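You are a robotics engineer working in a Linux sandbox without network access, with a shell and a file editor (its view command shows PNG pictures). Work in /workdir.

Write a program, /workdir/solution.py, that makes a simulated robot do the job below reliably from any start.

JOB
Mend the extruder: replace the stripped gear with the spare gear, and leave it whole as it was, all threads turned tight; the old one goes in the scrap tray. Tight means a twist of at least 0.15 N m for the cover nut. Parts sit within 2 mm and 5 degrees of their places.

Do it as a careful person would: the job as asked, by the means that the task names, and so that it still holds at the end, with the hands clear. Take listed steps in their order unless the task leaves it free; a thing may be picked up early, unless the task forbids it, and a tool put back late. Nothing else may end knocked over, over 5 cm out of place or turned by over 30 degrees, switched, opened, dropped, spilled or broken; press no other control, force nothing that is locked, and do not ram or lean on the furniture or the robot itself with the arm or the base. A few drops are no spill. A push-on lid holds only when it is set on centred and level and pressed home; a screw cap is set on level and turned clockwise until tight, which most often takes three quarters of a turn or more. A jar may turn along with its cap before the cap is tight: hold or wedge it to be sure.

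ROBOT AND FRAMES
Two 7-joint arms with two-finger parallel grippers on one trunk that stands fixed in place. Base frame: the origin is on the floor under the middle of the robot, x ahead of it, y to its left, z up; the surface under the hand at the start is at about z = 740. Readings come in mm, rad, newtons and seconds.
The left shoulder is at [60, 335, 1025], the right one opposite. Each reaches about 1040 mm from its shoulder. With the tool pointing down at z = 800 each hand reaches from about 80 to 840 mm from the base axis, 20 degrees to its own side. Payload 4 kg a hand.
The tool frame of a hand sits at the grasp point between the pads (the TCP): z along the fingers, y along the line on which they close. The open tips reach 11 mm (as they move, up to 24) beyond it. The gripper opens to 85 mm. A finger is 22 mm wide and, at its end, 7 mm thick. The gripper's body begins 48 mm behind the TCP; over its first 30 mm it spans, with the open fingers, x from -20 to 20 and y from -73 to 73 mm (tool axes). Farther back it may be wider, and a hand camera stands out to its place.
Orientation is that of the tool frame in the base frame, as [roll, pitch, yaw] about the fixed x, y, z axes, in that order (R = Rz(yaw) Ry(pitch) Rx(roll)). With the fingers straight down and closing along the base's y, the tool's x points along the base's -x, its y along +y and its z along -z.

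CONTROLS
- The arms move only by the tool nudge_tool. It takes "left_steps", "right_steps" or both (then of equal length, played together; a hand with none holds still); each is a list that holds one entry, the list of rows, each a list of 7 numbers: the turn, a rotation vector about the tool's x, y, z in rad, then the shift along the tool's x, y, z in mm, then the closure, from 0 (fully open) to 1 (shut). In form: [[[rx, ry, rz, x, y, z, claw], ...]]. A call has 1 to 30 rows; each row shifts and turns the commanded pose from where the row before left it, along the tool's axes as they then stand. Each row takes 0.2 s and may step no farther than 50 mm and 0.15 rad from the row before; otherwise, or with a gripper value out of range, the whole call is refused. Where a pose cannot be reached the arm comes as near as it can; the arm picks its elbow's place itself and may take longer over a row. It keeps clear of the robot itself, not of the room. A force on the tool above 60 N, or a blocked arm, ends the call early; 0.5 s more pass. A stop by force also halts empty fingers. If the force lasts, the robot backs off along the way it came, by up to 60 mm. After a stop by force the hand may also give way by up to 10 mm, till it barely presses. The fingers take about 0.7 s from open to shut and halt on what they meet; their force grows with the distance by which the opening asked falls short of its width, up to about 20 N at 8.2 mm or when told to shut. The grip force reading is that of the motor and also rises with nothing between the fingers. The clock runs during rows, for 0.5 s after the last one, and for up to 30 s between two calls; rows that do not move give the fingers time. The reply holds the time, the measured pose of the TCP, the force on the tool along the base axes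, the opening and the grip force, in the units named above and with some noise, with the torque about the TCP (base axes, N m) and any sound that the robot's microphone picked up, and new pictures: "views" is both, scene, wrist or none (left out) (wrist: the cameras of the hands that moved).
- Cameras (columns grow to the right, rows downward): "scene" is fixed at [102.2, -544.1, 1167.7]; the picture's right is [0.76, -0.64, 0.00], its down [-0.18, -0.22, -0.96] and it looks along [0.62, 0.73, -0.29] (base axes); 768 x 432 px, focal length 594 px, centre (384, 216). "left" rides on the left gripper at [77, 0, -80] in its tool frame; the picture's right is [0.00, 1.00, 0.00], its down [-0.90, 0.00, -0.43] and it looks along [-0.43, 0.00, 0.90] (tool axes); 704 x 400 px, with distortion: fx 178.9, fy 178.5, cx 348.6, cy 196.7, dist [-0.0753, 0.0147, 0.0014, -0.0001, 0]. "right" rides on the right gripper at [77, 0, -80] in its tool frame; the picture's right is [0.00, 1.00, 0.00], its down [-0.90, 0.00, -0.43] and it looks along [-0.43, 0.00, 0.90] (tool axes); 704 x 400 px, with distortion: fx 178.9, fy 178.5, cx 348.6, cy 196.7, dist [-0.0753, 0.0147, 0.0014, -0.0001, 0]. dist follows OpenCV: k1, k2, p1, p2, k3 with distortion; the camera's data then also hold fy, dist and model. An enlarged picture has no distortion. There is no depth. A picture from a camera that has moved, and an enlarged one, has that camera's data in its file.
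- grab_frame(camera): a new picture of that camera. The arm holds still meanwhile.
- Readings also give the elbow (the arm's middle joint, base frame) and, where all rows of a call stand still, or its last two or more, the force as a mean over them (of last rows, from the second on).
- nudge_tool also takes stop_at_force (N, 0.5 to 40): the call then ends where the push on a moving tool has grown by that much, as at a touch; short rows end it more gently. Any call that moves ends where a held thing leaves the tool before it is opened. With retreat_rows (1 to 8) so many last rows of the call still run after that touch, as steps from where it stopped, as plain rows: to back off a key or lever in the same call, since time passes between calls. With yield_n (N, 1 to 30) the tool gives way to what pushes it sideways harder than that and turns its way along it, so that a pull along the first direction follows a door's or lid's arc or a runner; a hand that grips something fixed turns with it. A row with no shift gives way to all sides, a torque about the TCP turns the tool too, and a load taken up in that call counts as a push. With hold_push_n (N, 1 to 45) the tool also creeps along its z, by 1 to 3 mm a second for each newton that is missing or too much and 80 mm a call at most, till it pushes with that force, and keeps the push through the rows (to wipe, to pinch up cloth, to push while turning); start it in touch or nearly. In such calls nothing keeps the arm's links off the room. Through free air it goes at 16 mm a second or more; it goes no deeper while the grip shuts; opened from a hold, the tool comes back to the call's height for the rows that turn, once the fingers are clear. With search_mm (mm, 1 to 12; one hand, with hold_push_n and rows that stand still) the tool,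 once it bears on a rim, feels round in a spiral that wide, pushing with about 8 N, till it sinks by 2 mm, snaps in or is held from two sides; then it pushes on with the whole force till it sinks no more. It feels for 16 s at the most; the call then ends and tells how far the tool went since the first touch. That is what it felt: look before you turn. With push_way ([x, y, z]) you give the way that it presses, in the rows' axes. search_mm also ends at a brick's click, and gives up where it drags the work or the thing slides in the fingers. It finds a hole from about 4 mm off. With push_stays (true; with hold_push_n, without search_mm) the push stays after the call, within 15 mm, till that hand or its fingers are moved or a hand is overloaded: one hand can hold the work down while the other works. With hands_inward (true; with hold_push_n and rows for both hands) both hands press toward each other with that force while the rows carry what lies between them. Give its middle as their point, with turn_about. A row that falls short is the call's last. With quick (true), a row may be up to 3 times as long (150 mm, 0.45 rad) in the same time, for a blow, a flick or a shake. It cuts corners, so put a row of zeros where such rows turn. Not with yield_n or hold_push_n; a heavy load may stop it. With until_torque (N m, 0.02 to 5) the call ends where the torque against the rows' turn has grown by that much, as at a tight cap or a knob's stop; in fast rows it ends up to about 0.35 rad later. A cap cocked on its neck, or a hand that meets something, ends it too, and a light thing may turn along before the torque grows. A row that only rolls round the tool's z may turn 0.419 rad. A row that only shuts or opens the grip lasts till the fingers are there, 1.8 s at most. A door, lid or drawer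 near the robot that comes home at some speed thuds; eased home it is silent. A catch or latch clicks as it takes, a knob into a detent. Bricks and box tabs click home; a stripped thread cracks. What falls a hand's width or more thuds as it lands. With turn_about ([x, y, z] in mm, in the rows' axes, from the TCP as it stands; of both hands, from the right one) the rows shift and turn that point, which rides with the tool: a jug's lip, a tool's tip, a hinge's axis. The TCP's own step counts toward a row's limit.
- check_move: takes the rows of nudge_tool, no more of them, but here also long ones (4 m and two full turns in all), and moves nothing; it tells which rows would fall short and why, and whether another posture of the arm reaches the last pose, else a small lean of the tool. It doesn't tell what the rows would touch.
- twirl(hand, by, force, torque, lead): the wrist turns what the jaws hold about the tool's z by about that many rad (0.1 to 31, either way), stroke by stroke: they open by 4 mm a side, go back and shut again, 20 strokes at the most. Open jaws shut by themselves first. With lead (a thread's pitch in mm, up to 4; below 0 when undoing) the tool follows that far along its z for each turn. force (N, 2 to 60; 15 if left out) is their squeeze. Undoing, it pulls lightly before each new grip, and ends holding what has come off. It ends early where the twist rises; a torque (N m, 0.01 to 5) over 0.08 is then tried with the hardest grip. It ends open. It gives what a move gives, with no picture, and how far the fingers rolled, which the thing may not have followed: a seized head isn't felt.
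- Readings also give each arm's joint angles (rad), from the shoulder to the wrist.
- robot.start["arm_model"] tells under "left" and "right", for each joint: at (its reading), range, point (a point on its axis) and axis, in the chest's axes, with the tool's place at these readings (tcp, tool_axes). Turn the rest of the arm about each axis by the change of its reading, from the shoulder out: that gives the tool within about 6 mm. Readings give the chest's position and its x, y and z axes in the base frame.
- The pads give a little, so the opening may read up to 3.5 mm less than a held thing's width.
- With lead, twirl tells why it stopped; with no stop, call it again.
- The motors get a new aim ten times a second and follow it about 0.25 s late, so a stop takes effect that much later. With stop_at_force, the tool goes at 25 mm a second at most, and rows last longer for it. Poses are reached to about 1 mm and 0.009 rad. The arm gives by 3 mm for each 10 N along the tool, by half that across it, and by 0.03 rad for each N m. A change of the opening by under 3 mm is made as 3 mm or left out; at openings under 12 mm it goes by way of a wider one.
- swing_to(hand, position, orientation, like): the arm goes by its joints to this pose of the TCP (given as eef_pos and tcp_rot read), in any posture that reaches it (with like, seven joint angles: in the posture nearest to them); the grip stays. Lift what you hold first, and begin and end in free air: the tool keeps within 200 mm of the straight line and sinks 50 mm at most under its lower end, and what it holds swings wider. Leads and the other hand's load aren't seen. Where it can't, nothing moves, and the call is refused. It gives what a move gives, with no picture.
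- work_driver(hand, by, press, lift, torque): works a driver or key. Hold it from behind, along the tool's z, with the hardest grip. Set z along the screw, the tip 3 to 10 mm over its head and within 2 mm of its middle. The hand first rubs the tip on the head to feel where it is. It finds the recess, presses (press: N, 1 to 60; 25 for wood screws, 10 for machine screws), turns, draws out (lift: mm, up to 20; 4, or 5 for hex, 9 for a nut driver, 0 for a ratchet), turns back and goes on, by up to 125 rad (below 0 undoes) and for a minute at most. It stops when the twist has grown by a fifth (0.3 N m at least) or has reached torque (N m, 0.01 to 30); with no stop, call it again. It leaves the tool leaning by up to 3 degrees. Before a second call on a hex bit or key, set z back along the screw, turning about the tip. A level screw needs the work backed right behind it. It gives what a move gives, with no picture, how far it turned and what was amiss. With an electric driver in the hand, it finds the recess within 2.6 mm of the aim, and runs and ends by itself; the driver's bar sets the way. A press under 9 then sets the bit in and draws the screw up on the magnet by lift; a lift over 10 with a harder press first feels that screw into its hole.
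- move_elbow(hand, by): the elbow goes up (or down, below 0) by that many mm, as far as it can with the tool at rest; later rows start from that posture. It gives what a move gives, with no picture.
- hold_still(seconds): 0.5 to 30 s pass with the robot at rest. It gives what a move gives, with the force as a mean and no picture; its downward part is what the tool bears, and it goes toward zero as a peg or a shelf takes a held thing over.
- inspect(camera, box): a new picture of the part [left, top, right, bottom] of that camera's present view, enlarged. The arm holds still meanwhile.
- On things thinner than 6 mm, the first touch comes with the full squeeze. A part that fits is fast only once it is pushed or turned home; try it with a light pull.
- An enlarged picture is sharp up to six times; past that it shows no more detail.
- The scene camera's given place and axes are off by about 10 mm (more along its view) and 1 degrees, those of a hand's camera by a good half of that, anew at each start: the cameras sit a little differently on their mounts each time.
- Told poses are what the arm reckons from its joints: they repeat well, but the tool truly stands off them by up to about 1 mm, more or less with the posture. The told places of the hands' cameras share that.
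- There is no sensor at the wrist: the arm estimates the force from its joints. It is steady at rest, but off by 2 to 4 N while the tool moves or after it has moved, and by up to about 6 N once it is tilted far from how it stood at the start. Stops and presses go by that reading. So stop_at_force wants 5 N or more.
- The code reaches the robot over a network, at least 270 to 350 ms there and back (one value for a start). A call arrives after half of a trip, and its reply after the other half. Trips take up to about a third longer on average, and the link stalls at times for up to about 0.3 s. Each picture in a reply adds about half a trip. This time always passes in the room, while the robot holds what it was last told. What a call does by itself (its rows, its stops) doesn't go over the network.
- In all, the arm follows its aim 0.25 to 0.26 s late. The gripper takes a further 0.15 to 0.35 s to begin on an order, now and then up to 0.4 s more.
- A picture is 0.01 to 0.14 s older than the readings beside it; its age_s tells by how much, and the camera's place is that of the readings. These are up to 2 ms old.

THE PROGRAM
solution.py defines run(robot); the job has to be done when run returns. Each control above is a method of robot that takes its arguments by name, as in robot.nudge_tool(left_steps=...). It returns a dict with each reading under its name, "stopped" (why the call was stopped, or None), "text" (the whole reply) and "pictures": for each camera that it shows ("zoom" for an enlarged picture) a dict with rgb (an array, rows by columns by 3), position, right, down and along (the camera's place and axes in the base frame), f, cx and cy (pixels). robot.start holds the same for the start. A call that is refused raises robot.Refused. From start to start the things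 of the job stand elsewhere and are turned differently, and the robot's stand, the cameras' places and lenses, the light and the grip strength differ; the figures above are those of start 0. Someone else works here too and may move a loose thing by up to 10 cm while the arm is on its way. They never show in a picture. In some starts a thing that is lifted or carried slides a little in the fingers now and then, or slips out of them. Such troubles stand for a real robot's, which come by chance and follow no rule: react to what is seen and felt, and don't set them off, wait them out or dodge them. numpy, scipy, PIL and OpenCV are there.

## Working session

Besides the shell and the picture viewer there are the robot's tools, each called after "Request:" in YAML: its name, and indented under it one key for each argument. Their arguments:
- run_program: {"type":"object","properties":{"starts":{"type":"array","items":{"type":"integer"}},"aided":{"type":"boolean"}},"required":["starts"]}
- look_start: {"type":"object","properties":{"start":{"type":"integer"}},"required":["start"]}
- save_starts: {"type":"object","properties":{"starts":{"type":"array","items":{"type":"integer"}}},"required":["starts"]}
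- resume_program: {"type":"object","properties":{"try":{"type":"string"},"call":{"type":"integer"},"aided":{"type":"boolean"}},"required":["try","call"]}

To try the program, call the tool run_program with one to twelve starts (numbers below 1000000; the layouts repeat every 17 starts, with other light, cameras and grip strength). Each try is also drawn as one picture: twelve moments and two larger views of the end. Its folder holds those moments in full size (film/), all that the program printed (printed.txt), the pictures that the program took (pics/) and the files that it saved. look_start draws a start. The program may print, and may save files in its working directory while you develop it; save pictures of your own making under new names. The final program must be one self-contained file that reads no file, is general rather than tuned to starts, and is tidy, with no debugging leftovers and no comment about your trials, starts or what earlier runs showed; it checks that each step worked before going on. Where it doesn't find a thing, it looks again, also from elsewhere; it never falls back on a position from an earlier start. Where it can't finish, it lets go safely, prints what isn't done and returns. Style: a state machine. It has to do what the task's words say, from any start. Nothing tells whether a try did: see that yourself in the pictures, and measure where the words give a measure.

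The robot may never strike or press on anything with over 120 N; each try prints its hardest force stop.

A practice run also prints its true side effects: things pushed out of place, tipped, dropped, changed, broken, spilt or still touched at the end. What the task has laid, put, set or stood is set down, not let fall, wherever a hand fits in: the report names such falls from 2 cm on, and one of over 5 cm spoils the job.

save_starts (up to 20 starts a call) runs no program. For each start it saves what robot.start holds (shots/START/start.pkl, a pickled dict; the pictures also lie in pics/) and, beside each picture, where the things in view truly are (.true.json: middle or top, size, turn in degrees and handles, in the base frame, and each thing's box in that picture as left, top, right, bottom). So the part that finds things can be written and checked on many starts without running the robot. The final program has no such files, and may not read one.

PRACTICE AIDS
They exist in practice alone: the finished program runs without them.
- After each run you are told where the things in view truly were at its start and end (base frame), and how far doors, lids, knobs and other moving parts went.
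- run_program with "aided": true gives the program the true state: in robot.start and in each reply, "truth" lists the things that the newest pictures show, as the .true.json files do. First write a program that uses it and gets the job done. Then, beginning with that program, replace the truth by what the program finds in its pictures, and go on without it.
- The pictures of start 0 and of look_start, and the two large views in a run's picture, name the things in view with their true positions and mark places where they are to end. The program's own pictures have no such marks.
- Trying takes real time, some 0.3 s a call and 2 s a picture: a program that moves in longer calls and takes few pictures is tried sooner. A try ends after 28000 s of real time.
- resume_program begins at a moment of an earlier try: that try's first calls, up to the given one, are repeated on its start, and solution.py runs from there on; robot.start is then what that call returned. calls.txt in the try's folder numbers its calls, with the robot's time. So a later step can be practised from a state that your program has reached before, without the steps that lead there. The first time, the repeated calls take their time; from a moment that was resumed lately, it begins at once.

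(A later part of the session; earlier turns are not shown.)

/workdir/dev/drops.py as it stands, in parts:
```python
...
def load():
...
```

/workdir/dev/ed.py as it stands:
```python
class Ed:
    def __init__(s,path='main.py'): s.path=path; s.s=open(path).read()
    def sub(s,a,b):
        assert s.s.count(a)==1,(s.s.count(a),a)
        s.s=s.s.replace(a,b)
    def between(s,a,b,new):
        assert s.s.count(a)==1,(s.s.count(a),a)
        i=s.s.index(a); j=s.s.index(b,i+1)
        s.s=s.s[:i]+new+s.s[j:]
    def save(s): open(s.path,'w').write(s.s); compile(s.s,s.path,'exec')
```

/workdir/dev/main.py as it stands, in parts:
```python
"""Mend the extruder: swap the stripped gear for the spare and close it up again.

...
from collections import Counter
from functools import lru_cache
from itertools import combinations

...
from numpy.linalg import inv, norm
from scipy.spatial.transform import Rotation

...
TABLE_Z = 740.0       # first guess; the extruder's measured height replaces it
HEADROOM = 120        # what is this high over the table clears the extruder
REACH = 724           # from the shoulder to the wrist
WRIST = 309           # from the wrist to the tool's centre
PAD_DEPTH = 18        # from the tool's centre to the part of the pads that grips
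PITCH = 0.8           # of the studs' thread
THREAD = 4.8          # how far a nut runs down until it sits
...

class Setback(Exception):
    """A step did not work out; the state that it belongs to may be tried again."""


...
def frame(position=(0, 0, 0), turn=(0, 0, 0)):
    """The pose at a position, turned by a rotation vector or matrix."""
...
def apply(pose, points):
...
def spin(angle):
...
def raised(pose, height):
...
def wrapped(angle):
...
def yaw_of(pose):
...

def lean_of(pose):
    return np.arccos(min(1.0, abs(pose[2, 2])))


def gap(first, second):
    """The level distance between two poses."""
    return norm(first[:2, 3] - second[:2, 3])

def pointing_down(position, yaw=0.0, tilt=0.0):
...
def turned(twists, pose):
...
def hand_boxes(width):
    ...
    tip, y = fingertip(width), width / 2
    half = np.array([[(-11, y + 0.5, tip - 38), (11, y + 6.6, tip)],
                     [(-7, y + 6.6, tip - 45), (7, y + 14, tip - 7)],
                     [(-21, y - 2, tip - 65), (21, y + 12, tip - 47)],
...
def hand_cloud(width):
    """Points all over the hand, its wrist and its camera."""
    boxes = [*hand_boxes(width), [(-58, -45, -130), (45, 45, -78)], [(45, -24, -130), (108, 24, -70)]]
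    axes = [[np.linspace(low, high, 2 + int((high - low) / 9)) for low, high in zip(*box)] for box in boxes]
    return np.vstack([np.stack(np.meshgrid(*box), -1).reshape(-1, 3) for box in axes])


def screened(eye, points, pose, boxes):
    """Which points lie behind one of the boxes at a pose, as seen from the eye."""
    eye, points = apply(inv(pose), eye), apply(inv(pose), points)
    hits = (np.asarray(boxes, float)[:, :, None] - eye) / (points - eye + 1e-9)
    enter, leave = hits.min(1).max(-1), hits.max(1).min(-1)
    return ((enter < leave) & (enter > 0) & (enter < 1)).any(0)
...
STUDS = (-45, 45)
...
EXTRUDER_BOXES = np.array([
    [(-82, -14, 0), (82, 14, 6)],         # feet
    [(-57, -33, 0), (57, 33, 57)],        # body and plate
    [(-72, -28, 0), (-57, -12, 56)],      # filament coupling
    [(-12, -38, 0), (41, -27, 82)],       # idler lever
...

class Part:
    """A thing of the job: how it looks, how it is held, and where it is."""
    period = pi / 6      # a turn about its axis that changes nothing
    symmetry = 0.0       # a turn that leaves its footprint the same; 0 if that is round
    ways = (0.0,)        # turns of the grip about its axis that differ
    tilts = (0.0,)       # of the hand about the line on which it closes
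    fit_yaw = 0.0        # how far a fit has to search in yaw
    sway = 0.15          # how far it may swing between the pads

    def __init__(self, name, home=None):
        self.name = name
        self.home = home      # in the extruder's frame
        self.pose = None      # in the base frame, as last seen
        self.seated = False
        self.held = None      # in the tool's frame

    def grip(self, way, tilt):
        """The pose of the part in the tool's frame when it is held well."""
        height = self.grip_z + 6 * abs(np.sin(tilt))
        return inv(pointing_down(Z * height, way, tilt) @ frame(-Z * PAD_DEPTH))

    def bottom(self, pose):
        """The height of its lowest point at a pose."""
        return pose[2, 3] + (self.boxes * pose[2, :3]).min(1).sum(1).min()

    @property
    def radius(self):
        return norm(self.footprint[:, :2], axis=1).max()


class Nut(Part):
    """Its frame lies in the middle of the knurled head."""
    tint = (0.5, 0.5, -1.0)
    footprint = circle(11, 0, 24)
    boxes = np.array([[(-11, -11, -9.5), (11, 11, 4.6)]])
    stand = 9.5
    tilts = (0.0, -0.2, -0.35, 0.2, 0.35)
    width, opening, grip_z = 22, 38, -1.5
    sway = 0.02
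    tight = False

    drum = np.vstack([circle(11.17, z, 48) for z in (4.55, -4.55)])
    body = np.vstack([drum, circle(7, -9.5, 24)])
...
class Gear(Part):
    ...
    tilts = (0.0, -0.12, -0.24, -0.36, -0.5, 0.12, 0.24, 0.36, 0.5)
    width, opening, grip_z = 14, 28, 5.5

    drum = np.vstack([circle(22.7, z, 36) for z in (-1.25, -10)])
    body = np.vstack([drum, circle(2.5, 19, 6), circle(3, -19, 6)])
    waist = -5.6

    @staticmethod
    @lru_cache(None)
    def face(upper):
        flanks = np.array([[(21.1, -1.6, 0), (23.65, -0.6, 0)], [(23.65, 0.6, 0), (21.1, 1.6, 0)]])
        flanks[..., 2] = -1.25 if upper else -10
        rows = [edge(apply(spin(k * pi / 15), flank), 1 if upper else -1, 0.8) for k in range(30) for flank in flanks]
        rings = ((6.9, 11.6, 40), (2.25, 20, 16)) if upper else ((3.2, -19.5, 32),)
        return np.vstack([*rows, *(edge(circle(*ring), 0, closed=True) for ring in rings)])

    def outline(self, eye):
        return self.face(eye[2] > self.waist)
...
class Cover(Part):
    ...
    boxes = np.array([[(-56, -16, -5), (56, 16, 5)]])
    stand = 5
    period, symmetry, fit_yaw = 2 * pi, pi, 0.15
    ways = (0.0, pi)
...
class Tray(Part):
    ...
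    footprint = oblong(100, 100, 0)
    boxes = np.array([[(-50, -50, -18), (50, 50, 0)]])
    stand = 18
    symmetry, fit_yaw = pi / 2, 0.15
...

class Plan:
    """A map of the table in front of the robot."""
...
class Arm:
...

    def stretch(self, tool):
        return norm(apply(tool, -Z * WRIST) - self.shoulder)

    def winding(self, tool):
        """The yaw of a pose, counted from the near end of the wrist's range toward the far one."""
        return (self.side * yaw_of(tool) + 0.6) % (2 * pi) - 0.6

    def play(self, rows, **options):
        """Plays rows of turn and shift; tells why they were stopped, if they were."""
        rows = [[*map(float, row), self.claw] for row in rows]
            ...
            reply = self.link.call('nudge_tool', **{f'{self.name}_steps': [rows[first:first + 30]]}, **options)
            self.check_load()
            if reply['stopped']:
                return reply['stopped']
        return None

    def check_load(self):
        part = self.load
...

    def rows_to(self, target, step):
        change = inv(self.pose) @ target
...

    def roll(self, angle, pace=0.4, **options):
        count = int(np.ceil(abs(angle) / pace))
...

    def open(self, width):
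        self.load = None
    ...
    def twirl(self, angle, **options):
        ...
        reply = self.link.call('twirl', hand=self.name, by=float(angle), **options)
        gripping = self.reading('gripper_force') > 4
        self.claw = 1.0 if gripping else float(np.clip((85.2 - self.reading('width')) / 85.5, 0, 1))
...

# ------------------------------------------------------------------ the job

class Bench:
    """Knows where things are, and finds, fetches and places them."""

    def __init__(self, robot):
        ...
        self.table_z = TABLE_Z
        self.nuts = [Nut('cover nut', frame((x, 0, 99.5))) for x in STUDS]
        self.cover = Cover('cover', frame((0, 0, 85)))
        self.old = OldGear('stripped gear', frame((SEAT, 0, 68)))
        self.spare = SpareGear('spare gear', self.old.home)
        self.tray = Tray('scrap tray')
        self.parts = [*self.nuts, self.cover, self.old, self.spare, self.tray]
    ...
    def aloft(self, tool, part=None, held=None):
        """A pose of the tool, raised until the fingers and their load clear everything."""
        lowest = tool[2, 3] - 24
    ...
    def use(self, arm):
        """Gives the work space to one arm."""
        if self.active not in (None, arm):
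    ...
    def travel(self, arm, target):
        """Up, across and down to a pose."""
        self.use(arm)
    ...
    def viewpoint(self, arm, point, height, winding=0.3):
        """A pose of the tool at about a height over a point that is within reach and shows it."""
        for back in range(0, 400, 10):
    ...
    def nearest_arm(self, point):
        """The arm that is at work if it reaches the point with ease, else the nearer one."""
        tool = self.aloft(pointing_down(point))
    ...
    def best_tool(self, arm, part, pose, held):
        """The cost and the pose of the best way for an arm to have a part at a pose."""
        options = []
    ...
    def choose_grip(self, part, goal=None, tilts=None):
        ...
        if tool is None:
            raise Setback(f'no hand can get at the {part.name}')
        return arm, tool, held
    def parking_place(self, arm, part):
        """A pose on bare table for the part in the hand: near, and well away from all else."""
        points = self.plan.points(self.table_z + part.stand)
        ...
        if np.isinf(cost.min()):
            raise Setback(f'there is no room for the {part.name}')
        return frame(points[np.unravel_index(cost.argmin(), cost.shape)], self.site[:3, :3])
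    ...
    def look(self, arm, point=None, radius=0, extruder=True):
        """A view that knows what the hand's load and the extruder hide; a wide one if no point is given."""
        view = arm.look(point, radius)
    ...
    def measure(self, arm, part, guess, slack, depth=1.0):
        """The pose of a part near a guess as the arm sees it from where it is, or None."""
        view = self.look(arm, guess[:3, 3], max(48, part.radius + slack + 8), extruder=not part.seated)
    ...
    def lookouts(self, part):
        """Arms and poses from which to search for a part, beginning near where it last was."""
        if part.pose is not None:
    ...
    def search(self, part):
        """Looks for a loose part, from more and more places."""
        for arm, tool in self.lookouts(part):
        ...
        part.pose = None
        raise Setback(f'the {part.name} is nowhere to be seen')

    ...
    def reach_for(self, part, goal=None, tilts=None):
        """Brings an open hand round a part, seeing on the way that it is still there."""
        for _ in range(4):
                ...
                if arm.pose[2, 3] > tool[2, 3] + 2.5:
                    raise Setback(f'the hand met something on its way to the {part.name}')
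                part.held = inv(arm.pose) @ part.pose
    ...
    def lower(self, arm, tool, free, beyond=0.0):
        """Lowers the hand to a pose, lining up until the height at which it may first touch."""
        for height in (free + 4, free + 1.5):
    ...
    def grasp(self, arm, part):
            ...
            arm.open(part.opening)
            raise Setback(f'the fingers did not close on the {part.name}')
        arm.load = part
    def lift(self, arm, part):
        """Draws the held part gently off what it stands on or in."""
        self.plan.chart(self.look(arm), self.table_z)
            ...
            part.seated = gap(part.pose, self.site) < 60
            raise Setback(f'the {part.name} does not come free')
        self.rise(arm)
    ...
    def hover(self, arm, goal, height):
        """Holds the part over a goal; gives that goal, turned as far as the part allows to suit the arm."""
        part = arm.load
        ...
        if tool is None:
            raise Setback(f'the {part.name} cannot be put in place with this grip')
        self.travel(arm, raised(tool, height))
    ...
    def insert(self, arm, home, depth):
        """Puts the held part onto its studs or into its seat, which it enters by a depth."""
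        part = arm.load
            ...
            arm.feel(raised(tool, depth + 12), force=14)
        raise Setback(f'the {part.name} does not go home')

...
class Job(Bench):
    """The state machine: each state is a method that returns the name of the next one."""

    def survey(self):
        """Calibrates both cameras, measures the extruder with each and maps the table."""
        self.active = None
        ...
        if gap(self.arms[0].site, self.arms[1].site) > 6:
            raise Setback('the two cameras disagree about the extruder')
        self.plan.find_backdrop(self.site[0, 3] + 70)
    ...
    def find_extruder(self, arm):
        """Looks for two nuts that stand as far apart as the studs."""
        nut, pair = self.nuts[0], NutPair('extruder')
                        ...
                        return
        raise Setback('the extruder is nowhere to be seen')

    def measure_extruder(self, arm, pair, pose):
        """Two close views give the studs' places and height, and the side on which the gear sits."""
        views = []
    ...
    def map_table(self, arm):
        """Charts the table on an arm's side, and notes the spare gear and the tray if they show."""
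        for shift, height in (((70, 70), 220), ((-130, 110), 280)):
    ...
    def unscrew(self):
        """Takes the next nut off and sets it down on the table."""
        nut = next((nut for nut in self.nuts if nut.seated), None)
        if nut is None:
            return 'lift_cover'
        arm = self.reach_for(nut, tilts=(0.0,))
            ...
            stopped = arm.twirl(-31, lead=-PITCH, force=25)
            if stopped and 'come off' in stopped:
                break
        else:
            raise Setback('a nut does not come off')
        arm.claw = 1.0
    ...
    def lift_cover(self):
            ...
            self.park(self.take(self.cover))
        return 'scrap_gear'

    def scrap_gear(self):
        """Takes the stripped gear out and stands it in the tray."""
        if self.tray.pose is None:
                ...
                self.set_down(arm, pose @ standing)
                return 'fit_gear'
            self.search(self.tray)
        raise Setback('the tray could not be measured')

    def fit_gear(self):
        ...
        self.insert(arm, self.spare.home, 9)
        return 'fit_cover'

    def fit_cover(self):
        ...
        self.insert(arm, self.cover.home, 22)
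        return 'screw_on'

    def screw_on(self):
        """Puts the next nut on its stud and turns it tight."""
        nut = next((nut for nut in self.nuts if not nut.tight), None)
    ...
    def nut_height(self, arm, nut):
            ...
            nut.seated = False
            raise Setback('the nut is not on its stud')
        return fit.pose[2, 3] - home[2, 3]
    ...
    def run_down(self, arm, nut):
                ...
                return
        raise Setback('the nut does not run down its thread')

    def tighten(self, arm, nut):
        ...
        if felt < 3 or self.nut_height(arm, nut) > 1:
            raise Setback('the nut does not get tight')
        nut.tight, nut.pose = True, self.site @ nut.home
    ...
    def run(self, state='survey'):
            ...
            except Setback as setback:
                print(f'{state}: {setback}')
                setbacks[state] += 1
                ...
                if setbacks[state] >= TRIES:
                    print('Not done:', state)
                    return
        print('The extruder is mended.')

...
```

```bash
cd /workdir/dev; cat > p5.py <<'E'
from ed import Ed
e=Ed()
e.between('PITCH = 0.8 ','class Setback','''TILTS = (-0.55, 0.85)     # how far the hand can tilt near the table
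PITCH = 0.8           # of the studs' thread
THREAD = 4.8          # how far a nut runs down until it sits
RIB = pi / 6          # from one rib of a nut to the next
FIRM = 17             # N; pads that squeeze a nut this hard slip only above 0.15 N m
TRIES = 6             # setbacks that one state may meet


''')
e.sub('''def lean_of(pose):
    return np.arccos(min(1.0, abs(pose[2, 2])))
''','''def lean_of(pose):
    return np.arccos(min(1.0, abs(pose[2, 2])))


def upright(pose, z):
    return frame([*pose[:2, 3], z], Z * yaw_of(pose))
''')
e.sub('''    half = np.array([[(-11, y + 0.5, tip - 38), (11, y + 6.6, tip)],
''','''    half = np.array([*([(-x, y + 0.5, tip - 38), (x, y + 6.6, tip + 5 - x)] for x in (5, 8, 11)),
''')
e.sub('''    boxes = [*hand_boxes(width), [(-58, -45, -130), (45, 45, -78)], [(45, -24, -130), (108, 24, -70)]]
    axes = [[np.linspace(low, high, 2 + int((high - low) / 9)) for low, high in zip(*box)] for box in boxes]
    return np.vstack([np.stack(np.meshgrid(*box), -1).reshape(-1, 3) for box in axes])
''','''    boxes = [*hand_boxes(width), [(-58, -45, -130), (45, 45, -78)], [(45, -24, -130), (108, 24, -70)]]
    axes = [[np.linspace(low, high, 2 + int((high - low) / 9)) for low, high in zip(*box)] for box in boxes]
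    wrist = [circle(60, z, 16) for z in range(-370, -130, 30)]
    return np.vstack([*wrist, *(np.stack(np.meshgrid(*box), -1).reshape(-1, 3) for box in axes)])


def level_tilt(held):
    """The tilt of the hand at which the part that it holds stands upright."""
    return np.arctan2(held[0, 2], -held[2, 2])
''')
e.sub('''    [(-82, -14, 0), (82, 14, 6)],         # feet
''','''    [(-82, -14, 0), (82, 14, 6)],         # feet
    [(-60, -43, 0), (60, 43, 3)],         # base
''')
e.between('''class Part:''','''    drum = np.vstack([circle(11.17''','''class Part:
    """A thing of the job: how it looks, how it is held, and where it is."""
    period = pi / 6      # a turn about its axis that changes nothing
    symmetry = 0.0       # a turn that leaves its footprint the same; 0 if that is round
    ways = (0.0,)        # turns of the grip about its axis that differ
    tilts = (0.0,)       # of the hand about the line on which it closes
    fit_yaw = 0.0        # how far a fit has to search in yaw
    sway = 0.15          # how far it may swing between the pads
    drift = 0.5          # how far it may shift before the pads have closed
    steep = 0.25         # the lean from which on it counts as fallen over
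    thread = 0.0         # how far over its home it may be and yet be seated

    def __init__(self, name, home=None):
        self.name = name
        self.home = home      # in the extruder's frame
        self.pose = None      # in the base frame, as last seen
        self.held = None      # in the tool's frame
        self.lost = True      # it has to be looked for
        self.seated = False   # it is at home
        self.done = False

    def grip(self, way, tilt):
        """The pose of the part in the tool's frame when it is held well."""
        height = self.grip_z + 6 * abs(np.sin(tilt))
        return inv(pointing_down(Z * height, way, tilt) @ frame(-Z * PAD_DEPTH))

    def bottom(self, pose):
        """The height of its lowest point at a pose."""
        return apply(pose, self.body)[:, 2].min()

    @property
    def radius(self):
        return norm(self.footprint[:, :2], axis=1).max()

    @property
    def fallen(self):
        return self.pose is not None and self.pose[2, 2] < np.cos(self.steep)


class Nut(Part):
    """Its frame lies in the middle of the knurled head."""
    tint = (0.5, 0.5, -1.0)
    footprint = circle(11, 0, 24)
    boxes = np.array([[(-11, -11, -9.5), (11, 11, 4.6)]])
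    stand, thread = 9.5, THREAD
    tilts = (0.0, -0.2, -0.35, 0.2, 0.35)
    width, opening, grip_z = 22, 38, -1.5
    sway = 0.02
''')
e.sub('''4.6)]])
    stand, thread = 9.5, THREAD
    tilts = (0.0, -0.2, -0.35, 0.2, 0.35)
    width, opening, grip_z = 22, 38, -1.5
    sway = 0.02
''','''4.6)]])
    stand, thread = 9.5, THREAD
    tilts = (0.0, -0.2, -0.35, 0.2, 0.35)
    width, opening, grip_z = 22, 38, -1.5
    sway = 0.02
''')
e.sub('''    width, opening, grip_z = 14, 28, 5.5

''','''    grip_z, drift, steep = 5.5, 4, 0.55
''')
e.sub('''    waist = -5.6

''','''    waist = -5.6

    @property
    def width(self):
        """It is held by its hub, or by its rim if it has fallen over."""
        return 46.5 if self.fallen else 14

    @property
    def opening(self):
        return 66 if self.fallen else 28

''')
e.sub('''    stand = 5
''','''    body = np.vstack([oblong(112, 32, z) for z in (5, -5)])
    stand = 5
''')
e.sub('''    boxes = np.array([[(-50, -50, -18), (50, 50, 0)]])
''','''    boxes = np.array([[(-50, -50, -18), (50, 50, -14)],
                      *([(x, -50, -18), (x + 5, 50, 0)] for x in (-50, 45)),
                      *([(-50, y, -18), (50, y + 5, 0)] for y in (-50, 45))])
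''')
e.sub('''class Plan:''','''def rib_phase(view, pose):
    """Where a nut's ribs stand, from the ripple of its far rim; one rib to the next counts as a full turn."""
    eye = apply(inv(pose), view.camera[:3, 3])
    angles = np.arctan2(-eye[1], -eye[0]) + np.linspace(-2.5, 2.5, 100) * RIB
    radii = np.linspace(10, 12.4, 25)
    points = np.dstack([np.outer(radii, np.cos(angles)), np.outer(radii, np.sin(angles)), np.full((25, 100), 4.5)])
    tints = sample(cv2.GaussianBlur(view.rgb @ np.float32(Nut.tint), (0, 0), 0.8), view.pixels(apply(pose, points)))
    drops = (tints[:-1] - tints[1:]).clip(0) ** 3 + 1e-6
    rim = radii[:-1] @ drops / drops.sum(0)
    weights = np.minimum(1, drops.sum(0) / np.percentile(drops.sum(0), 75))
    ripple = (rim - median_filter(rim, 21, mode='reflect')).clip(-0.15, 0.15)
    return np.angle(weights * ripple @ np.exp(2j * pi * angles / RIB))


class Plan:''')
e.sub('from scipy.spatial','from scipy.ndimage import median_filter\nfrom scipy.spatial')
e.sub('from itertools import combinations','from itertools import combinations, product')

# ---- Arm
e.between('''    def stretch(self, tool):''','''    def winding(self, tool):''','''    def stretch(self, tool):
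        return norm(apply(tool, -Z * WRIST) - self.shoulder)

    def slant(self, tool):
        """How far the hand leans out from the shoulder, and how far to the side."""
        out = (tool[:3, 3] - self.shoulder) * [1, 1, 0]
        return -tool[:3, 2] @ out / norm(out), abs(tool[:3, 2] @ np.cross(Z, out)) / norm(out)

''')
e.sub('''            self.check_load()
            if reply['stopped']:''','''            self.check_load(reply['stopped'])
            if reply['stopped']:''')
e.between('''    def check_load(self):''','''    def rows_to''','''    def check_load(self, stopped=None):
        part = self.load
        if part and (self.reading('width') < part.width - 5 or 'left the tool' in (stopped or '')):
            part.pose, part.lost, self.load = self.pose @ part.held, True, None
            raise Setback(f'the {part.name} slipped out of the fingers')

''')
e.between('''    def roll(self''','''    def open(self''','''    def roll(self, angle, pace=0.4):
        count = int(np.ceil(abs(angle) / pace))
        if self.play([[0, 0, angle / count, 0, 0, 0]] * count):
            raise Setback(f'the {self.name} wrist was held up')

    def wind_to(self, winding, slack=0.01):
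        """Rolls the wrist the way that its last joint allows, unless it is near enough."""
        guess = 2.45 - self.reading('joint angles')[6]
        angle = winding - guess - wrapped(self.winding(self.pose) - guess)
        if abs(angle) > slack:
            if lean_of(self.pose) > 0.5:
                self.move(pointing_down(self.pose[:3, 3], yaw_of(self.pose)))
            self.roll(-self.side * angle)

''')
e.sub('''        return reply['stopped']

    def look''','''        return reply['fingers rolled'], reply['stopped'] or ''

    def look''')
s=e.s; i=s.index('# ------------------------------------------------------------------ the job')
e.s=s[:i]+open('job.txt').read()
e.save()
E
cat > job.txt <<'E'
# ------------------------------------------------------------------ the job

class Bench:
    """Knows where things are, and finds, fetches and places them."""

    def __init__(self, robot):
        self.link = Link(robot)
        self.arms = [Arm(self.link, name) for name in ('left', 'right')]
        self.active = None
        self.plan = Plan()
        self.site = None
        self.table_z = TABLE_Z
        self.nuts = [Nut('cover nut', frame((x, 0, 99.5))) for x in STUDS]
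        self.cover = Cover('cover', frame((0, 0, 85)))
        self.old = OldGear('stripped gear', frame((SEAT, 0, 68)))
        self.spare = SpareGear('spare gear', self.old.home)
        self.tray = Tray('scrap tray')
        self.parts = [*self.nuts, self.cover, self.old, self.spare, self.tray]
        self.random = np.random.default_rng(1)
        self.whim = 0.0       # how much chance goes into the choice of poses

    # -- getting about

    def aloft(self, tool, part=None, held=None):
        """A pose of the tool, raised until the fingers and their load clear everything."""
        lowest = tool[2, 3] - 24
        if part:
            lowest = min(lowest, part.bottom(tool @ held))
        return raised(tool, max(0, self.table_z + HEADROOM - lowest))

    def rise(self, arm):
        over = self.aloft(arm.pose, arm.load, arm.load and arm.load.held)
        if over[2, 3] > arm.pose[2, 3] + 3:
            arm.move(over)

    def stand_by(self, arm):
        self.rise(arm)
        rest = pointing_down((390, 300 * arm.side, self.table_z + 280), 0.5 * arm.side)
        arm.wind_to(arm.winding(rest), slack=1.5)
        arm.move(rest, step=45)

    def use(self, arm):
        """Gives the work space to one arm."""
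        if self.active not in (None, arm):
            self.stand_by(self.active)
        self.active = arm

    def travel(self, arm, target):
        """Up, across and down to a pose."""
        self.use(arm)
        self.rise(arm)
        arm.wind_to(arm.winding(target), slack=1.5)
        over = self.aloft(target, arm.load, arm.load and arm.load.held)
        arm.move(over)
        if over[2, 3] > target[2, 3] + 1:
            arm.move(target)

    def viewpoint(self, arm, point, height, winding=0.3):
        """A pose of the tool at about a height over a point that is within reach and shows it."""
        toward = (arm.shoulder - point) * [1, 1, 0]
        toward /= norm(toward)
        for back in range(0, 200, 5):
            place = frame(point + Z * height + toward * back, np.cross(Z, toward) * min(0.45, back / 125))
            tool = place @ pointing_down((0, 0, 0), arm.side * winding)
            if arm.stretch(tool) < REACH - 12:
                break
        return tool

    def nearest_arm(self, point):
        """The arm that is at work if it reaches the point with ease, else the nearer one."""
        tool = self.aloft(pointing_down(point))
        if self.active and self.active.stretch(tool) < REACH - 12:
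            return self.active
        return min(self.arms, key=lambda arm: arm.stretch(tool))

    # -- choosing poses

    def room(self, points, part):
        """The least distance from some points to the extruder and to all parts but one."""
        things = [(other.pose, other.boxes) for other in self.parts if other is not part and not other.lost]
        room = np.inf
        for pose, boxes in [(self.site, EXTRUDER_BOXES), *things]:
            local = apply(inv(pose), points)[:, None]
            outside = np.maximum(np.maximum(boxes[:, 0] - local, local - boxes[:, 1]), 0)
            room = min(room, norm(outside, axis=2).min(initial=np.inf))
        return room

    def crowding(self, tool, part, pose):
        """The cost of what stands near the opened hand when it is round a part; infinite for a collision."""
        points = apply(tool, hand_cloud(part.opening))
        heights = points[:, 2] - self.table_z
        room = self.room(points[heights < HEADROOM], part)
        if room < 0.3 or (heights < self.plan.at(self.plan.backdrop, points) + 0.3).any():
            return np.inf
        low = points[(heights < 38) & (norm(points[:, :2] - pose[:2, 3], axis=1) > part.radius + 35)]
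        return 0.25 * max(0, 9 - room) + 6 * (not self.plan.at(self.plan.bare, low).all())

    def easiest(self, arm, part, options):
        """Of options, each a cost, a pose of the tool and one of the part, the cheapest within reach."""
        reachable = []
        for cost, tool, pose in options:
            stretch = max(arm.stretch(tool), arm.stretch(self.aloft(tool, part, inv(tool) @ pose)) - 8)
            out, aside = arm.slant(tool)
            least = max(0.1, 1.5 * aside - 0.3)
            if stretch < REACH and out < 0.45 and least < arm.winding(tool) < 5.1 - least:
                cost += abs(arm.winding(tool) - 0.6) / 2 + max(0, stretch - 690) / 40
                reachable.append((cost + self.whim * self.random.random(), tool, pose))
        best = (np.inf, None)
        for cost, tool, pose in sorted(reachable, key=lambda option: option[0]):
            if cost < best[0]:
                best = min(best, (cost + self.crowding(tool, part, pose), tool), key=lambda option: option[0])
        return best

    def best_tool(self, arm, part, pose, held):
        """The cost and the pose of the best way for an arm to have a part at a pose."""
        tools = [pose @ spin(angle) @ inv(held) for angle in np.arange(0, 2 * pi - 0.01, part.period)]
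        return self.easiest(arm, part, [(4 * lean_of(tool), tool, tool @ held) for tool in tools])

    def fallen_grips(self, part):
        """Grips across a fallen nut or gear; the nearer to upright they can turn it, the less they cost."""
        axis, middle = part.pose[:3, 2], apply(part.pose, Z * part.waist)
        middle[2] = max(middle[2] + 5.5, max(self.table_z, part.bottom(part.pose)) + 13.5)
        for turn, tilt in product(np.arange(24) * pi / 12, np.linspace(*TILTS, 8)):
            tool = pointing_down(middle, np.arctan2(axis[1], axis[0]) + turn, tilt)
            tool = tool @ frame(-Z * (fingertip(part.width) - 11))
            skew, level = abs(tool[:3, 1] @ axis), level_tilt(inv(tool) @ part.pose)
            if skew < 0.35:
                yield 8 * abs(level - np.clip(level, *TILTS)) + tilt ** 2 + level ** 2 + 6 * skew, tool, part.pose

    def choose_grip(self, part, goal=None, tilts=None):
        """The arm and the pose with which a part is best taken, and if possible put at a goal."""
        options = []
        for arm in self.arms:
            if part.fallen:
                options.append((*self.easiest(arm, part, self.fallen_grips(part)), arm))
                continue
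            for way, tilt in product(part.ways, tilts or part.tilts):
                held = part.grip(way, tilt)
                cost, tool = self.best_tool(arm, part, part.pose, held)
                if tool is not None and goal is not None:
                    cost += min(50, self.best_tool(arm, part, goal, held)[0])
                options.append((cost, tool, arm))
        _, tool, arm = min(options, key=lambda option: option[0] + 0.2 * (option[2] is not self.active))
        if tool is None:
            raise Setback(f'no hand can get at the {part.name}')
        return arm, tool

    def parking_place(self, arm, part):
        """A pose on bare table for the part in the hand: near, and well away from all else."""
        points = self.plan.points(self.table_z + part.stand)
        room = self.plan.depth(self.plan.bare)
        for other in self.parts:
            if other is not part and not other.lost:
                room = np.minimum(room, norm(points[..., :2] - other.pose[:2, 3], axis=2) - other.radius)
        beside = Z * (self.table_z + HEADROOM + 40 + WRIST) - arm.shoulder
        cost = (norm(points - arm.pose[:3, 3], axis=2) + 6 * np.maximum(0, part.radius + 55 + 40 * part.fallen - room)
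                + 6 * np.maximum(0, norm(points * [1, 1, 0] + beside, axis=2) - REACH + 50))
        cost[room < part.radius + 15] = np.inf
        if np.isinf(cost.min()):
            raise Setback(f'there is no room for the {part.name}')
        return frame(points[np.unravel_index(cost.argmin(), cost.shape)], self.site[:3, :3])

    def righting_poses(self, arm, place):
        """Poses in which the fallen part in the hand may be let go; the more upright, the less they cost."""
        part, level = arm.load, level_tilt(arm.load.held)
        for yaw, tilt in product(np.arange(24) * pi / 12, np.clip(level, *TILTS) * np.array([1, 0.7, 0])):
            tool = pointing_down((0, 0, 0), yaw, tilt)
            lowest = min(part.bottom(tool @ part.held), apply(tool, hand_cloud(part.width))[:, 2].min() - 1)
            tool = frame([*(place - tool @ part.held)[:2, 3], self.table_z - lowest]) @ tool
            yield 8 * abs(level - tilt) + 6 * abs(arm.slant(tool)[0]), tool, tool @ part.held

    # -- seeing

    def look(self, arm, point=None, radius=0, extruder=True):
        """A view that knows what the hand's load and the extruder hide; a wide one if no point is given."""
        view = arm.look(point, radius)
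        if extruder and arm.site is not None and (point is None or point[2] < self.table_z + 55):
            view.screens.append((arm.site, EXTRUDER_BOXES))
        if arm.load:
            view.screens.append((view.tool @ arm.load.held, arm.load.boxes))
        return view

    def measure(self, arm, part, guess, slack, depth=1.0):
        """The pose of a part near a guess as the arm sees it from where it is, or None."""
        view = self.look(arm, guess[:3, 3], max(48, part.radius + slack + 8))
        if lean_of(guess) > 0.001:
            fit = fit_freely(view, part, guess, min(slack, 7), 3, 0.08)
            return fit.pose if fit.quality > 0.45 else None
        leeway = spans(slack, slack, depth, yaw=part.fit_yaw)
        fits = [fit_part([view], part, guess @ spin(way), leeway) for way in part.ways[:1 if part.seated else None]]
        fit = max(fits, key=lambda fit: fit.quality)
        return fit.pose if fit.quality > (0.45 if part.seated else 0.55) else None

    def look_at_home(self, arm, part):
        """Tells whether a part is at or just over its home, and notes whether it sits there."""
        home = arm.site @ part.home
        view = self.look(arm, home[:3, 3], part.radius + 25)
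        fit = max((fit_freely(view, part, raised(home, height), 3, 5, 0.06) for height in (2, 10, 18)),
                  key=lambda fit: fit.quality)
        if fit.quality < 0.5:
            return False
        part.pose, part.lost = fit.pose, False
        part.seated = (gap(fit.pose, home) < 2.5 and lean_of(fit.pose) < 0.1
                       and fit.pose[2, 3] < home[2, 3] + part.thread + 2.5)
        if part.seated:
            part.pose = raised(home, np.clip(fit.pose[2, 3] - home[2, 3], 0, part.thread))
        return True

    def lookouts(self, part):
        """Arms and poses from which to search for a part, beginning near where it last was."""
        if part.pose is not None:
            point = np.array([*part.pose[:2, 3], self.table_z])
            arm = self.nearest_arm(point)
            yield arm, self.viewpoint(arm, point + X * 30, 200)
            yield arm, self.viewpoint(arm, point, 230, 2.4)
        for shift, height, winding in (((-150, 110), 280, 0.3), ((70, 70), 220, 0.3), ((70, 60), 200, 4.7),
                                       ((-200, 250), 280, 0.3), ((0, 260), 260, 0.3)):
            for arm in sorted(self.arms, key=lambda arm: arm is not self.active):
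                point = self.site[:3, 3] + [shift[0], shift[1] * arm.side, 0]
                yield arm, self.viewpoint(arm, point, height, winding)

    def search(self, part):
        """Looks for a loose part, from more and more places."""
        for arm, tool in self.lookouts(part):
            self.travel(arm, tool)
            view = self.look(arm)
            self.plan.chart(view, self.table_z)
            found = self.spot(arm, view, part) if part.symmetry else self.spot_anyhow(arm, view, part)
            if found:
                return
        raise Setback(f'the {part.name} is nowhere to be seen')

    def spot(self, arm, view, part):
        """Takes a closer look wherever a wide view seems to show a part; tells whether it stands there."""
        for guess in self.plan.spots(view, part, self.table_z, part.stand):
            pose = self.measure(arm, part, guess, 12)
            if pose is not None:
                part.pose, part.lost = pose, False
                return True
        return False

    def spot_anyhow(self, arm, view, part):
        """The same for a nut or gear that may lie in any attitude, and on top of something."""
        view.screens = view.screens[:1]
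        eye = view.camera[:3, 3]
        twins = [other.pose[:3, 3] for other in self.parts if type(other) is type(part) and not other.lost]
        for guess in self.plan.spots(view, part, self.table_z, part.stand):
            sight = (eye - guess[:3, 3]) / norm(eye - guess[:3, 3])
            if all(norm(np.cross(twin - eye, sight)) > part.radius + 3 for twin in twins):
                if gap(arm.pose, view.tool) + abs(arm.pose[2, 3] - view.tool[2, 3]) > 5 or arm is not self.active:
                    self.travel(arm, view.tool)
                point = guess[:3, 3] + 45 * sight
                fits = fit_anyhow(self.look(arm, point, part.radius + 25, extruder=False), part, point, 65)
                fit = max(fits, key=lambda fit: fit.quality)
                if fit.quality > 0.4 and self.examine(part, apply(fit.pose, Z * part.waist)):
                    return True
        return False

    def close_views(self, part, point):
        """Views of a point from as many sides as the hand can get to."""
        arm = self.nearest_arm(point)
        for winding in (0.3, 1.9, 3.4, 4.8):
            low = self.viewpoint(arm, point, 80, winding)
            for tool in (low, self.aloft(low)):
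                hidden = screened((tool @ arm.mount)[:3, 3], [point + 10 * Z], self.site, EXTRUDER_BOXES)[0]
                if (not hidden or point[2] > self.table_z + 55) and self.crowding(tool, part, frame(point)) == 0:
                    self.travel(arm, tool)
                    yield self.look(arm, point, part.radius + 22)
                    break

    def examine(self, part, point):
        """Finds how a nut or gear lies: what fits one close view has to fit another, and clear the table."""
        views = list(islice(self.close_views(part, point), 2))
        options = []
        for first, second in permutations(views):
            for fit in fit_anyhow(first, part, point, 30):
                check = fit_freely(second, part, fit.pose, 5, 4, 0.07)
                sunk = max(0, self.table_z - 1.5 - part.bottom(check.pose))
                pose = check.pose if second is views[-1] else fit.pose
                options.append(((fit.quality + check.quality) / 2 - 0.03 * sunk, pose))
        quality, pose = max(options, key=lambda option: option[0], default=(0, None))
        if quality > 0.56:
            part.pose, part.lost = pose, False
        return quality > 0.56

    def check_grip(self, arm):
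        """Measures how the part sits between the pads."""
        part = arm.load
        view = arm.look((arm.pose @ part.held)[:3, 3], max(36, 0.8 * part.radius + 12))
        leeway = np.vstack([turned(spans(part.drift, 0.7, 0, 0.01, part.sway), inv(part.held)),
                            turned(spans(z=8), inv(view.tool @ part.held))])
        if part.fit_yaw:
            leeway = np.vstack([leeway, spans(yaw=part.fit_yaw if part.period < pi else 0.02)])
        fit = fit_part([view], part, view.tool @ part.held, leeway)
        if fit.quality < 0.4:
            raise Setback(f'the {part.name} has shifted in the fingers')
        part.held = inv(view.tool) @ fit.pose

    # -- handling

    def reach_for(self, part, goal=None, tilts=None):
        """Brings an open hand round a part, seeing on the way that it is still there."""
        arm, tool = self.choose_grip(part, goal, tilts)
        self.use(arm)
        self.rise(arm)
        arm.open(part.opening)
        self.travel(arm, self.aloft(raised(tool, 36)))
        for slack in (12, 4):
            pose = self.measure(arm, part, part.pose, slack)
            if pose is None:
                part.lost = True
                raise Setback(f'the {part.name} is not where it was')
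            turn = wrapped(yaw_of(pose) - yaw_of(part.pose)) if part.symmetry else 0.0
            tool = frame(pose[:3, 3], Z * turn) @ frame(-part.pose[:3, 3]) @ tool
            part.pose = pose
            if abs(turn) > 0.5:
                raise Setback(f'the {part.name} lies the other way round')
            if slack > 4:
                arm.move(raised(tool, 36))
        self.lower(arm, tool, 22)
        if arm.pose[2, 3] > tool[2, 3] + 2.5:
            part.lost = True
            raise Setback(f'the hand met something on its way to the {part.name}')
        return arm

    def lower(self, arm, tool, free, beyond=0.0):
        """Lowers the hand to a pose, lining up until the height at which it may first touch."""
        for height in (free + 4, free + 1.5):
            arm.move(raised(tool, height), step=8)
        if gap(arm.pose, tool) > 4:
            raise Setback(f'the {arm.name} arm falls short')
        if free > 10:
            arm.feel(raised(tool, 3))
        for _ in range(2):
            if not arm.feel(raised(tool, -beyond)) or arm.pose[2, 3] < tool[2, 3] + 1:
                break

    def grasp(self, arm, part):
        """Shuts the fingers, which centre the part and square its axis with the pads."""
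        held = inv(arm.pose) @ part.pose
        arm.shut()
        if abs(arm.reading('width') - part.width) > 3:
            arm.open(part.opening)
            part.lost = True
            raise Setback(f'the fingers did not close on the {part.name}')
        square = Rotation.align_vectors([held[:3, 2] * [1, 0, 1]], [held[:3, 2]])[0].as_matrix()
        arm.load, part.held = part, frame(held[:3, 3] * [1, 0, 1], square @ held[:3, :3])

    def lift(self, arm, part):
        """Draws the held part gently off what it stands on or in."""
        if part.seated:
            self.plan.chart(self.look(arm), self.table_z)
        part.seated = False
        if arm.feel(raised(arm.pose, 26 if gap(part.pose, self.site) < 60 else 6), force=14):
            arm.open(part.opening)
            part.lost = True
            raise Setback(f'the {part.name} does not come free')
        self.rise(arm)

    def take(self, part, goal=None):
        arm = self.reach_for(part, goal)
        self.grasp(arm, part)
        self.lift(arm, part)
        return arm

    def hover(self, arm, goal, height):
        """Holds the part over a goal; gives that goal, turned as far as the part allows to suit the arm."""
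        part = arm.load
        tool = self.best_tool(arm, part, goal, part.held)[1]
        if tool is None:
            raise Setback(f'the {part.name} cannot be put in place with this grip')
        self.travel(arm, raised(tool, height))
        return tool @ part.held

    def release(self, arm, pose):
        part = arm.load
        arm.open(part.opening)
        part.pose = pose
        arm.move(raised(arm.pose, 30), step=10)

    def set_down(self, arm, goal):
        """Feels its way down with the held part, which hangs just over a goal, and lets go."""
        tool = goal @ inv(arm.load.held)
        arm.feel(raised(tool, -4))
        if arm.pose[2, 3] > tool[2, 3] + 9:
            raise Setback(f'something is in the way of the {arm.load.name}')
        self.release(arm, goal)

    def park(self, arm):
        """Sets the held part down on the table; a fallen one is turned toward upright, and left to settle."""
        part = arm.load
        place = self.parking_place(arm, part)
        if not part.fallen:
            self.set_down(arm, self.hover(arm, place, 14))
            return
        tool = self.easiest(arm, part, self.righting_poses(arm, place))[1]
        if tool is None:
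            raise Setback(f'there is no room to turn the {part.name}')
        self.travel(arm, raised(tool, 14))
        self.set_down(arm, tool @ part.held)
        part.lost = True

    def insert(self, arm, depth):
        """Puts the held part onto its studs or into its seat, which it enters by a depth."""
        part = arm.load
        home = raised(arm.site @ part.home, part.thread)
        for _ in range(3):
            goal = self.hover(arm, home, depth + 12)
            self.check_grip(arm)
            tool = goal @ inv(part.held)
            self.lower(arm, tool, depth + 1, beyond=2)
            if arm.pose[2, 3] > tool[2, 3] + 1.5:
                down = [float(value) for value in -arm.pose[2, :3]]
                arm.play([np.zeros(6)] * 5, hold_push_n=8, search_mm=3, push_way=down)
            if arm.pose[2, 3] < tool[2, 3] + 1.5:
                self.release(arm, home)
                part.lost = not (self.look_at_home(arm, part) and part.seated)
                if part.lost:
                    raise Setback(f'the {part.name} does not sit right')
                return
            arm.feel(raised(tool, depth + 12), force=14)
        raise Setback(f'the {part.name} does not go home')

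    def let_go(self):
        """Sets down whatever a hand holds, and lifts the hands."""
        for arm in self.arms:
            with suppress(Setback):
                if arm.load:
                    self.park(arm)
            with suppress(Setback):
                if arm.load:
                    arm.load.lost = True
                    arm.feel(raised(arm.pose, self.table_z + 10 - arm.pose[2, 3]))
                    self.release(arm, arm.pose @ arm.load.held)
            with suppress(Setback):
                self.rise(arm)


class Job(Bench):
    """The state machine: each state is a method that returns the name of the next one."""
    interrupted = 'survey'

    def survey(self):
        """Calibrates both cameras, measures the extruder with each and maps the table."""
        self.active = None
        for arm in self.arms:
            self.stand_by(arm)
        for arm in self.arms:
            self.travel(arm, pointing_down((430, 130 * arm.side, self.table_z + 280), 0.2 * arm.side, 0.35))
            arm.calibrate()
            self.find_extruder(arm)
            self.map_table(arm)
        if gap(*(arm.site @ self.old.home for arm in self.arms)) > 6:
            raise Setback('the two cameras disagree about the extruder')
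        self.plan.find_backdrop(self.site[0, 3] + 70)
        for part in (*self.nuts, self.cover, self.old):
            part.pose, part.seated, part.lost = self.site @ part.home, True, False
        self.interrupted = 'unscrew'
        return 'recover'

    def find_extruder(self, arm):
        """Looks for two nuts that stand as far apart as the studs."""
        nut, pair = self.nuts[0], NutPair('extruder')
        arm.site = None
        for x, y, tilt in ((420, 100, -0.35), (470, 0, -0.35), (440, 250, -0.35), (380, 100, 0.1)):
            self.travel(arm, pointing_down((x, y * arm.side, self.table_z + 280), 0.2 * arm.side, tilt))
            spots = self.plan.spots(self.look(arm), nut, self.table_z, nut.home[2, 3])
            for first, second in combinations(spots, 2):
                if abs(gap(first, second) - np.ptp(STUDS)) < 9:
                    dx, dy = (second - first)[:2, 3]
                    pose = self.measure(arm, pair, (first + second) / 2 @ spin(np.arctan2(dy, dx)), 10, depth=10)
                    if pose is not None and self.measure_extruder(arm, pair, pose):
                        return
        raise Setback('the extruder is nowhere to be seen')

    def measure_extruder(self, arm, pair, pose):
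        """Two close views give the studs' places and height, and the side on which the gear sits."""
        views = []
        for winding in (1.5, 0.3):
            self.travel(arm, self.viewpoint(arm, pose[:3, 3], 65, winding))
            views.append(arm.look(pose[:3, 3], 30 + 25 * winding))
        fit = fit_part(views, pair, pose, spans(6, 6, 10, yaw=0.08))
        if fit.quality < 0.6:
            return False
        sites = [raised(fit.pose, -self.nuts[0].home[2, 3]) @ spin(way) for way in (0, pi)]
        self.site = arm.site = max(
            sites, key=lambda site: fit_part(views, self.cover, site @ self.cover.home, spans(1, 1, 1)).quality)
        self.table_z = self.site[2, 3]
        return True

    def map_table(self, arm):
        """Charts the table on an arm's side, and notes the spare gear and the tray if they show."""
        for shift, height in (((70, 70), 220), ((-130, 110), 280)):
            point = self.site[:3, 3] + [shift[0], shift[1] * arm.side, 0]
            self.travel(arm, self.viewpoint(arm, point, height))
            view = self.look(arm)
            self.plan.chart(view, self.table_z)
            for part in (self.spare, self.tray):
                if part.lost:
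                    self.spot(arm, view, part)

    def recover(self):
        """Finds what has slipped or been moved and makes it fit to be taken again."""
        for _ in range(TRIES):
            part = next((part for part in self.parts if part.lost), None)
            if part is None or self.interrupted == 'survey':
                return self.interrupted
            self.find_again(part)
            if not self.lies_well(part):
                self.park(self.take(part))
        raise Setback(f'the {part.name} does not stay upright')

    def find_again(self, part):
        part.seated = False
        if part.pose is not None and part.home is not None and gap(part.pose, self.site @ part.home) < 40:
            home = (self.site @ part.home)[:3, 3]
            arm = self.nearest_arm(home)
            self.travel(arm, self.aloft(self.viewpoint(arm, home, 55)))
            if self.look_at_home(arm, part):
                return
        self.search(part)

    def lies_well(self, part):
        """Tells whether a part that has been found may stay where it is."""
        if part is self.tray or part.seated or part is self.old and self.in_tray(part):
            return True
        free = self.room(apply(part.pose, part.body), part) > 3 and part.bottom(part.pose) < self.table_z + 4
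        if free and part.pose[2, 2] > np.cos(0.2):
            part.pose = upright(part.pose, self.table_z + part.stand)
        return not part.fallen and (free or isinstance(part, Gear))

    def in_tray(self, part):
        place = apply(inv(self.tray.pose), part.pose[:3, 3])
        return abs(place[:2]).max() < 30 and place[2] < 14

    def unscrew(self):
        """Takes the next nut off and sets it down on the table."""
        nut = next((nut for nut in self.nuts if nut.seated), None)
        if nut is None:
            return 'lift_cover'
        self.twirl_off(self.reach_for(nut, tilts=(0.0,)), nut)
        return 'unscrew'

    def twirl_off(self, arm, nut):
        if not any('come off' in arm.twirl(-31, lead=-PITCH, force=25)[1] for _ in range(5)):
            nut.lost = True
            raise Setback('a nut does not come off')
        arm.claw = 1.0
        arm.load, nut.held = nut, nut.grip(0.0, 0.0)
        self.lift(arm, nut)
        self.park(arm)

    def lift_cover(self):
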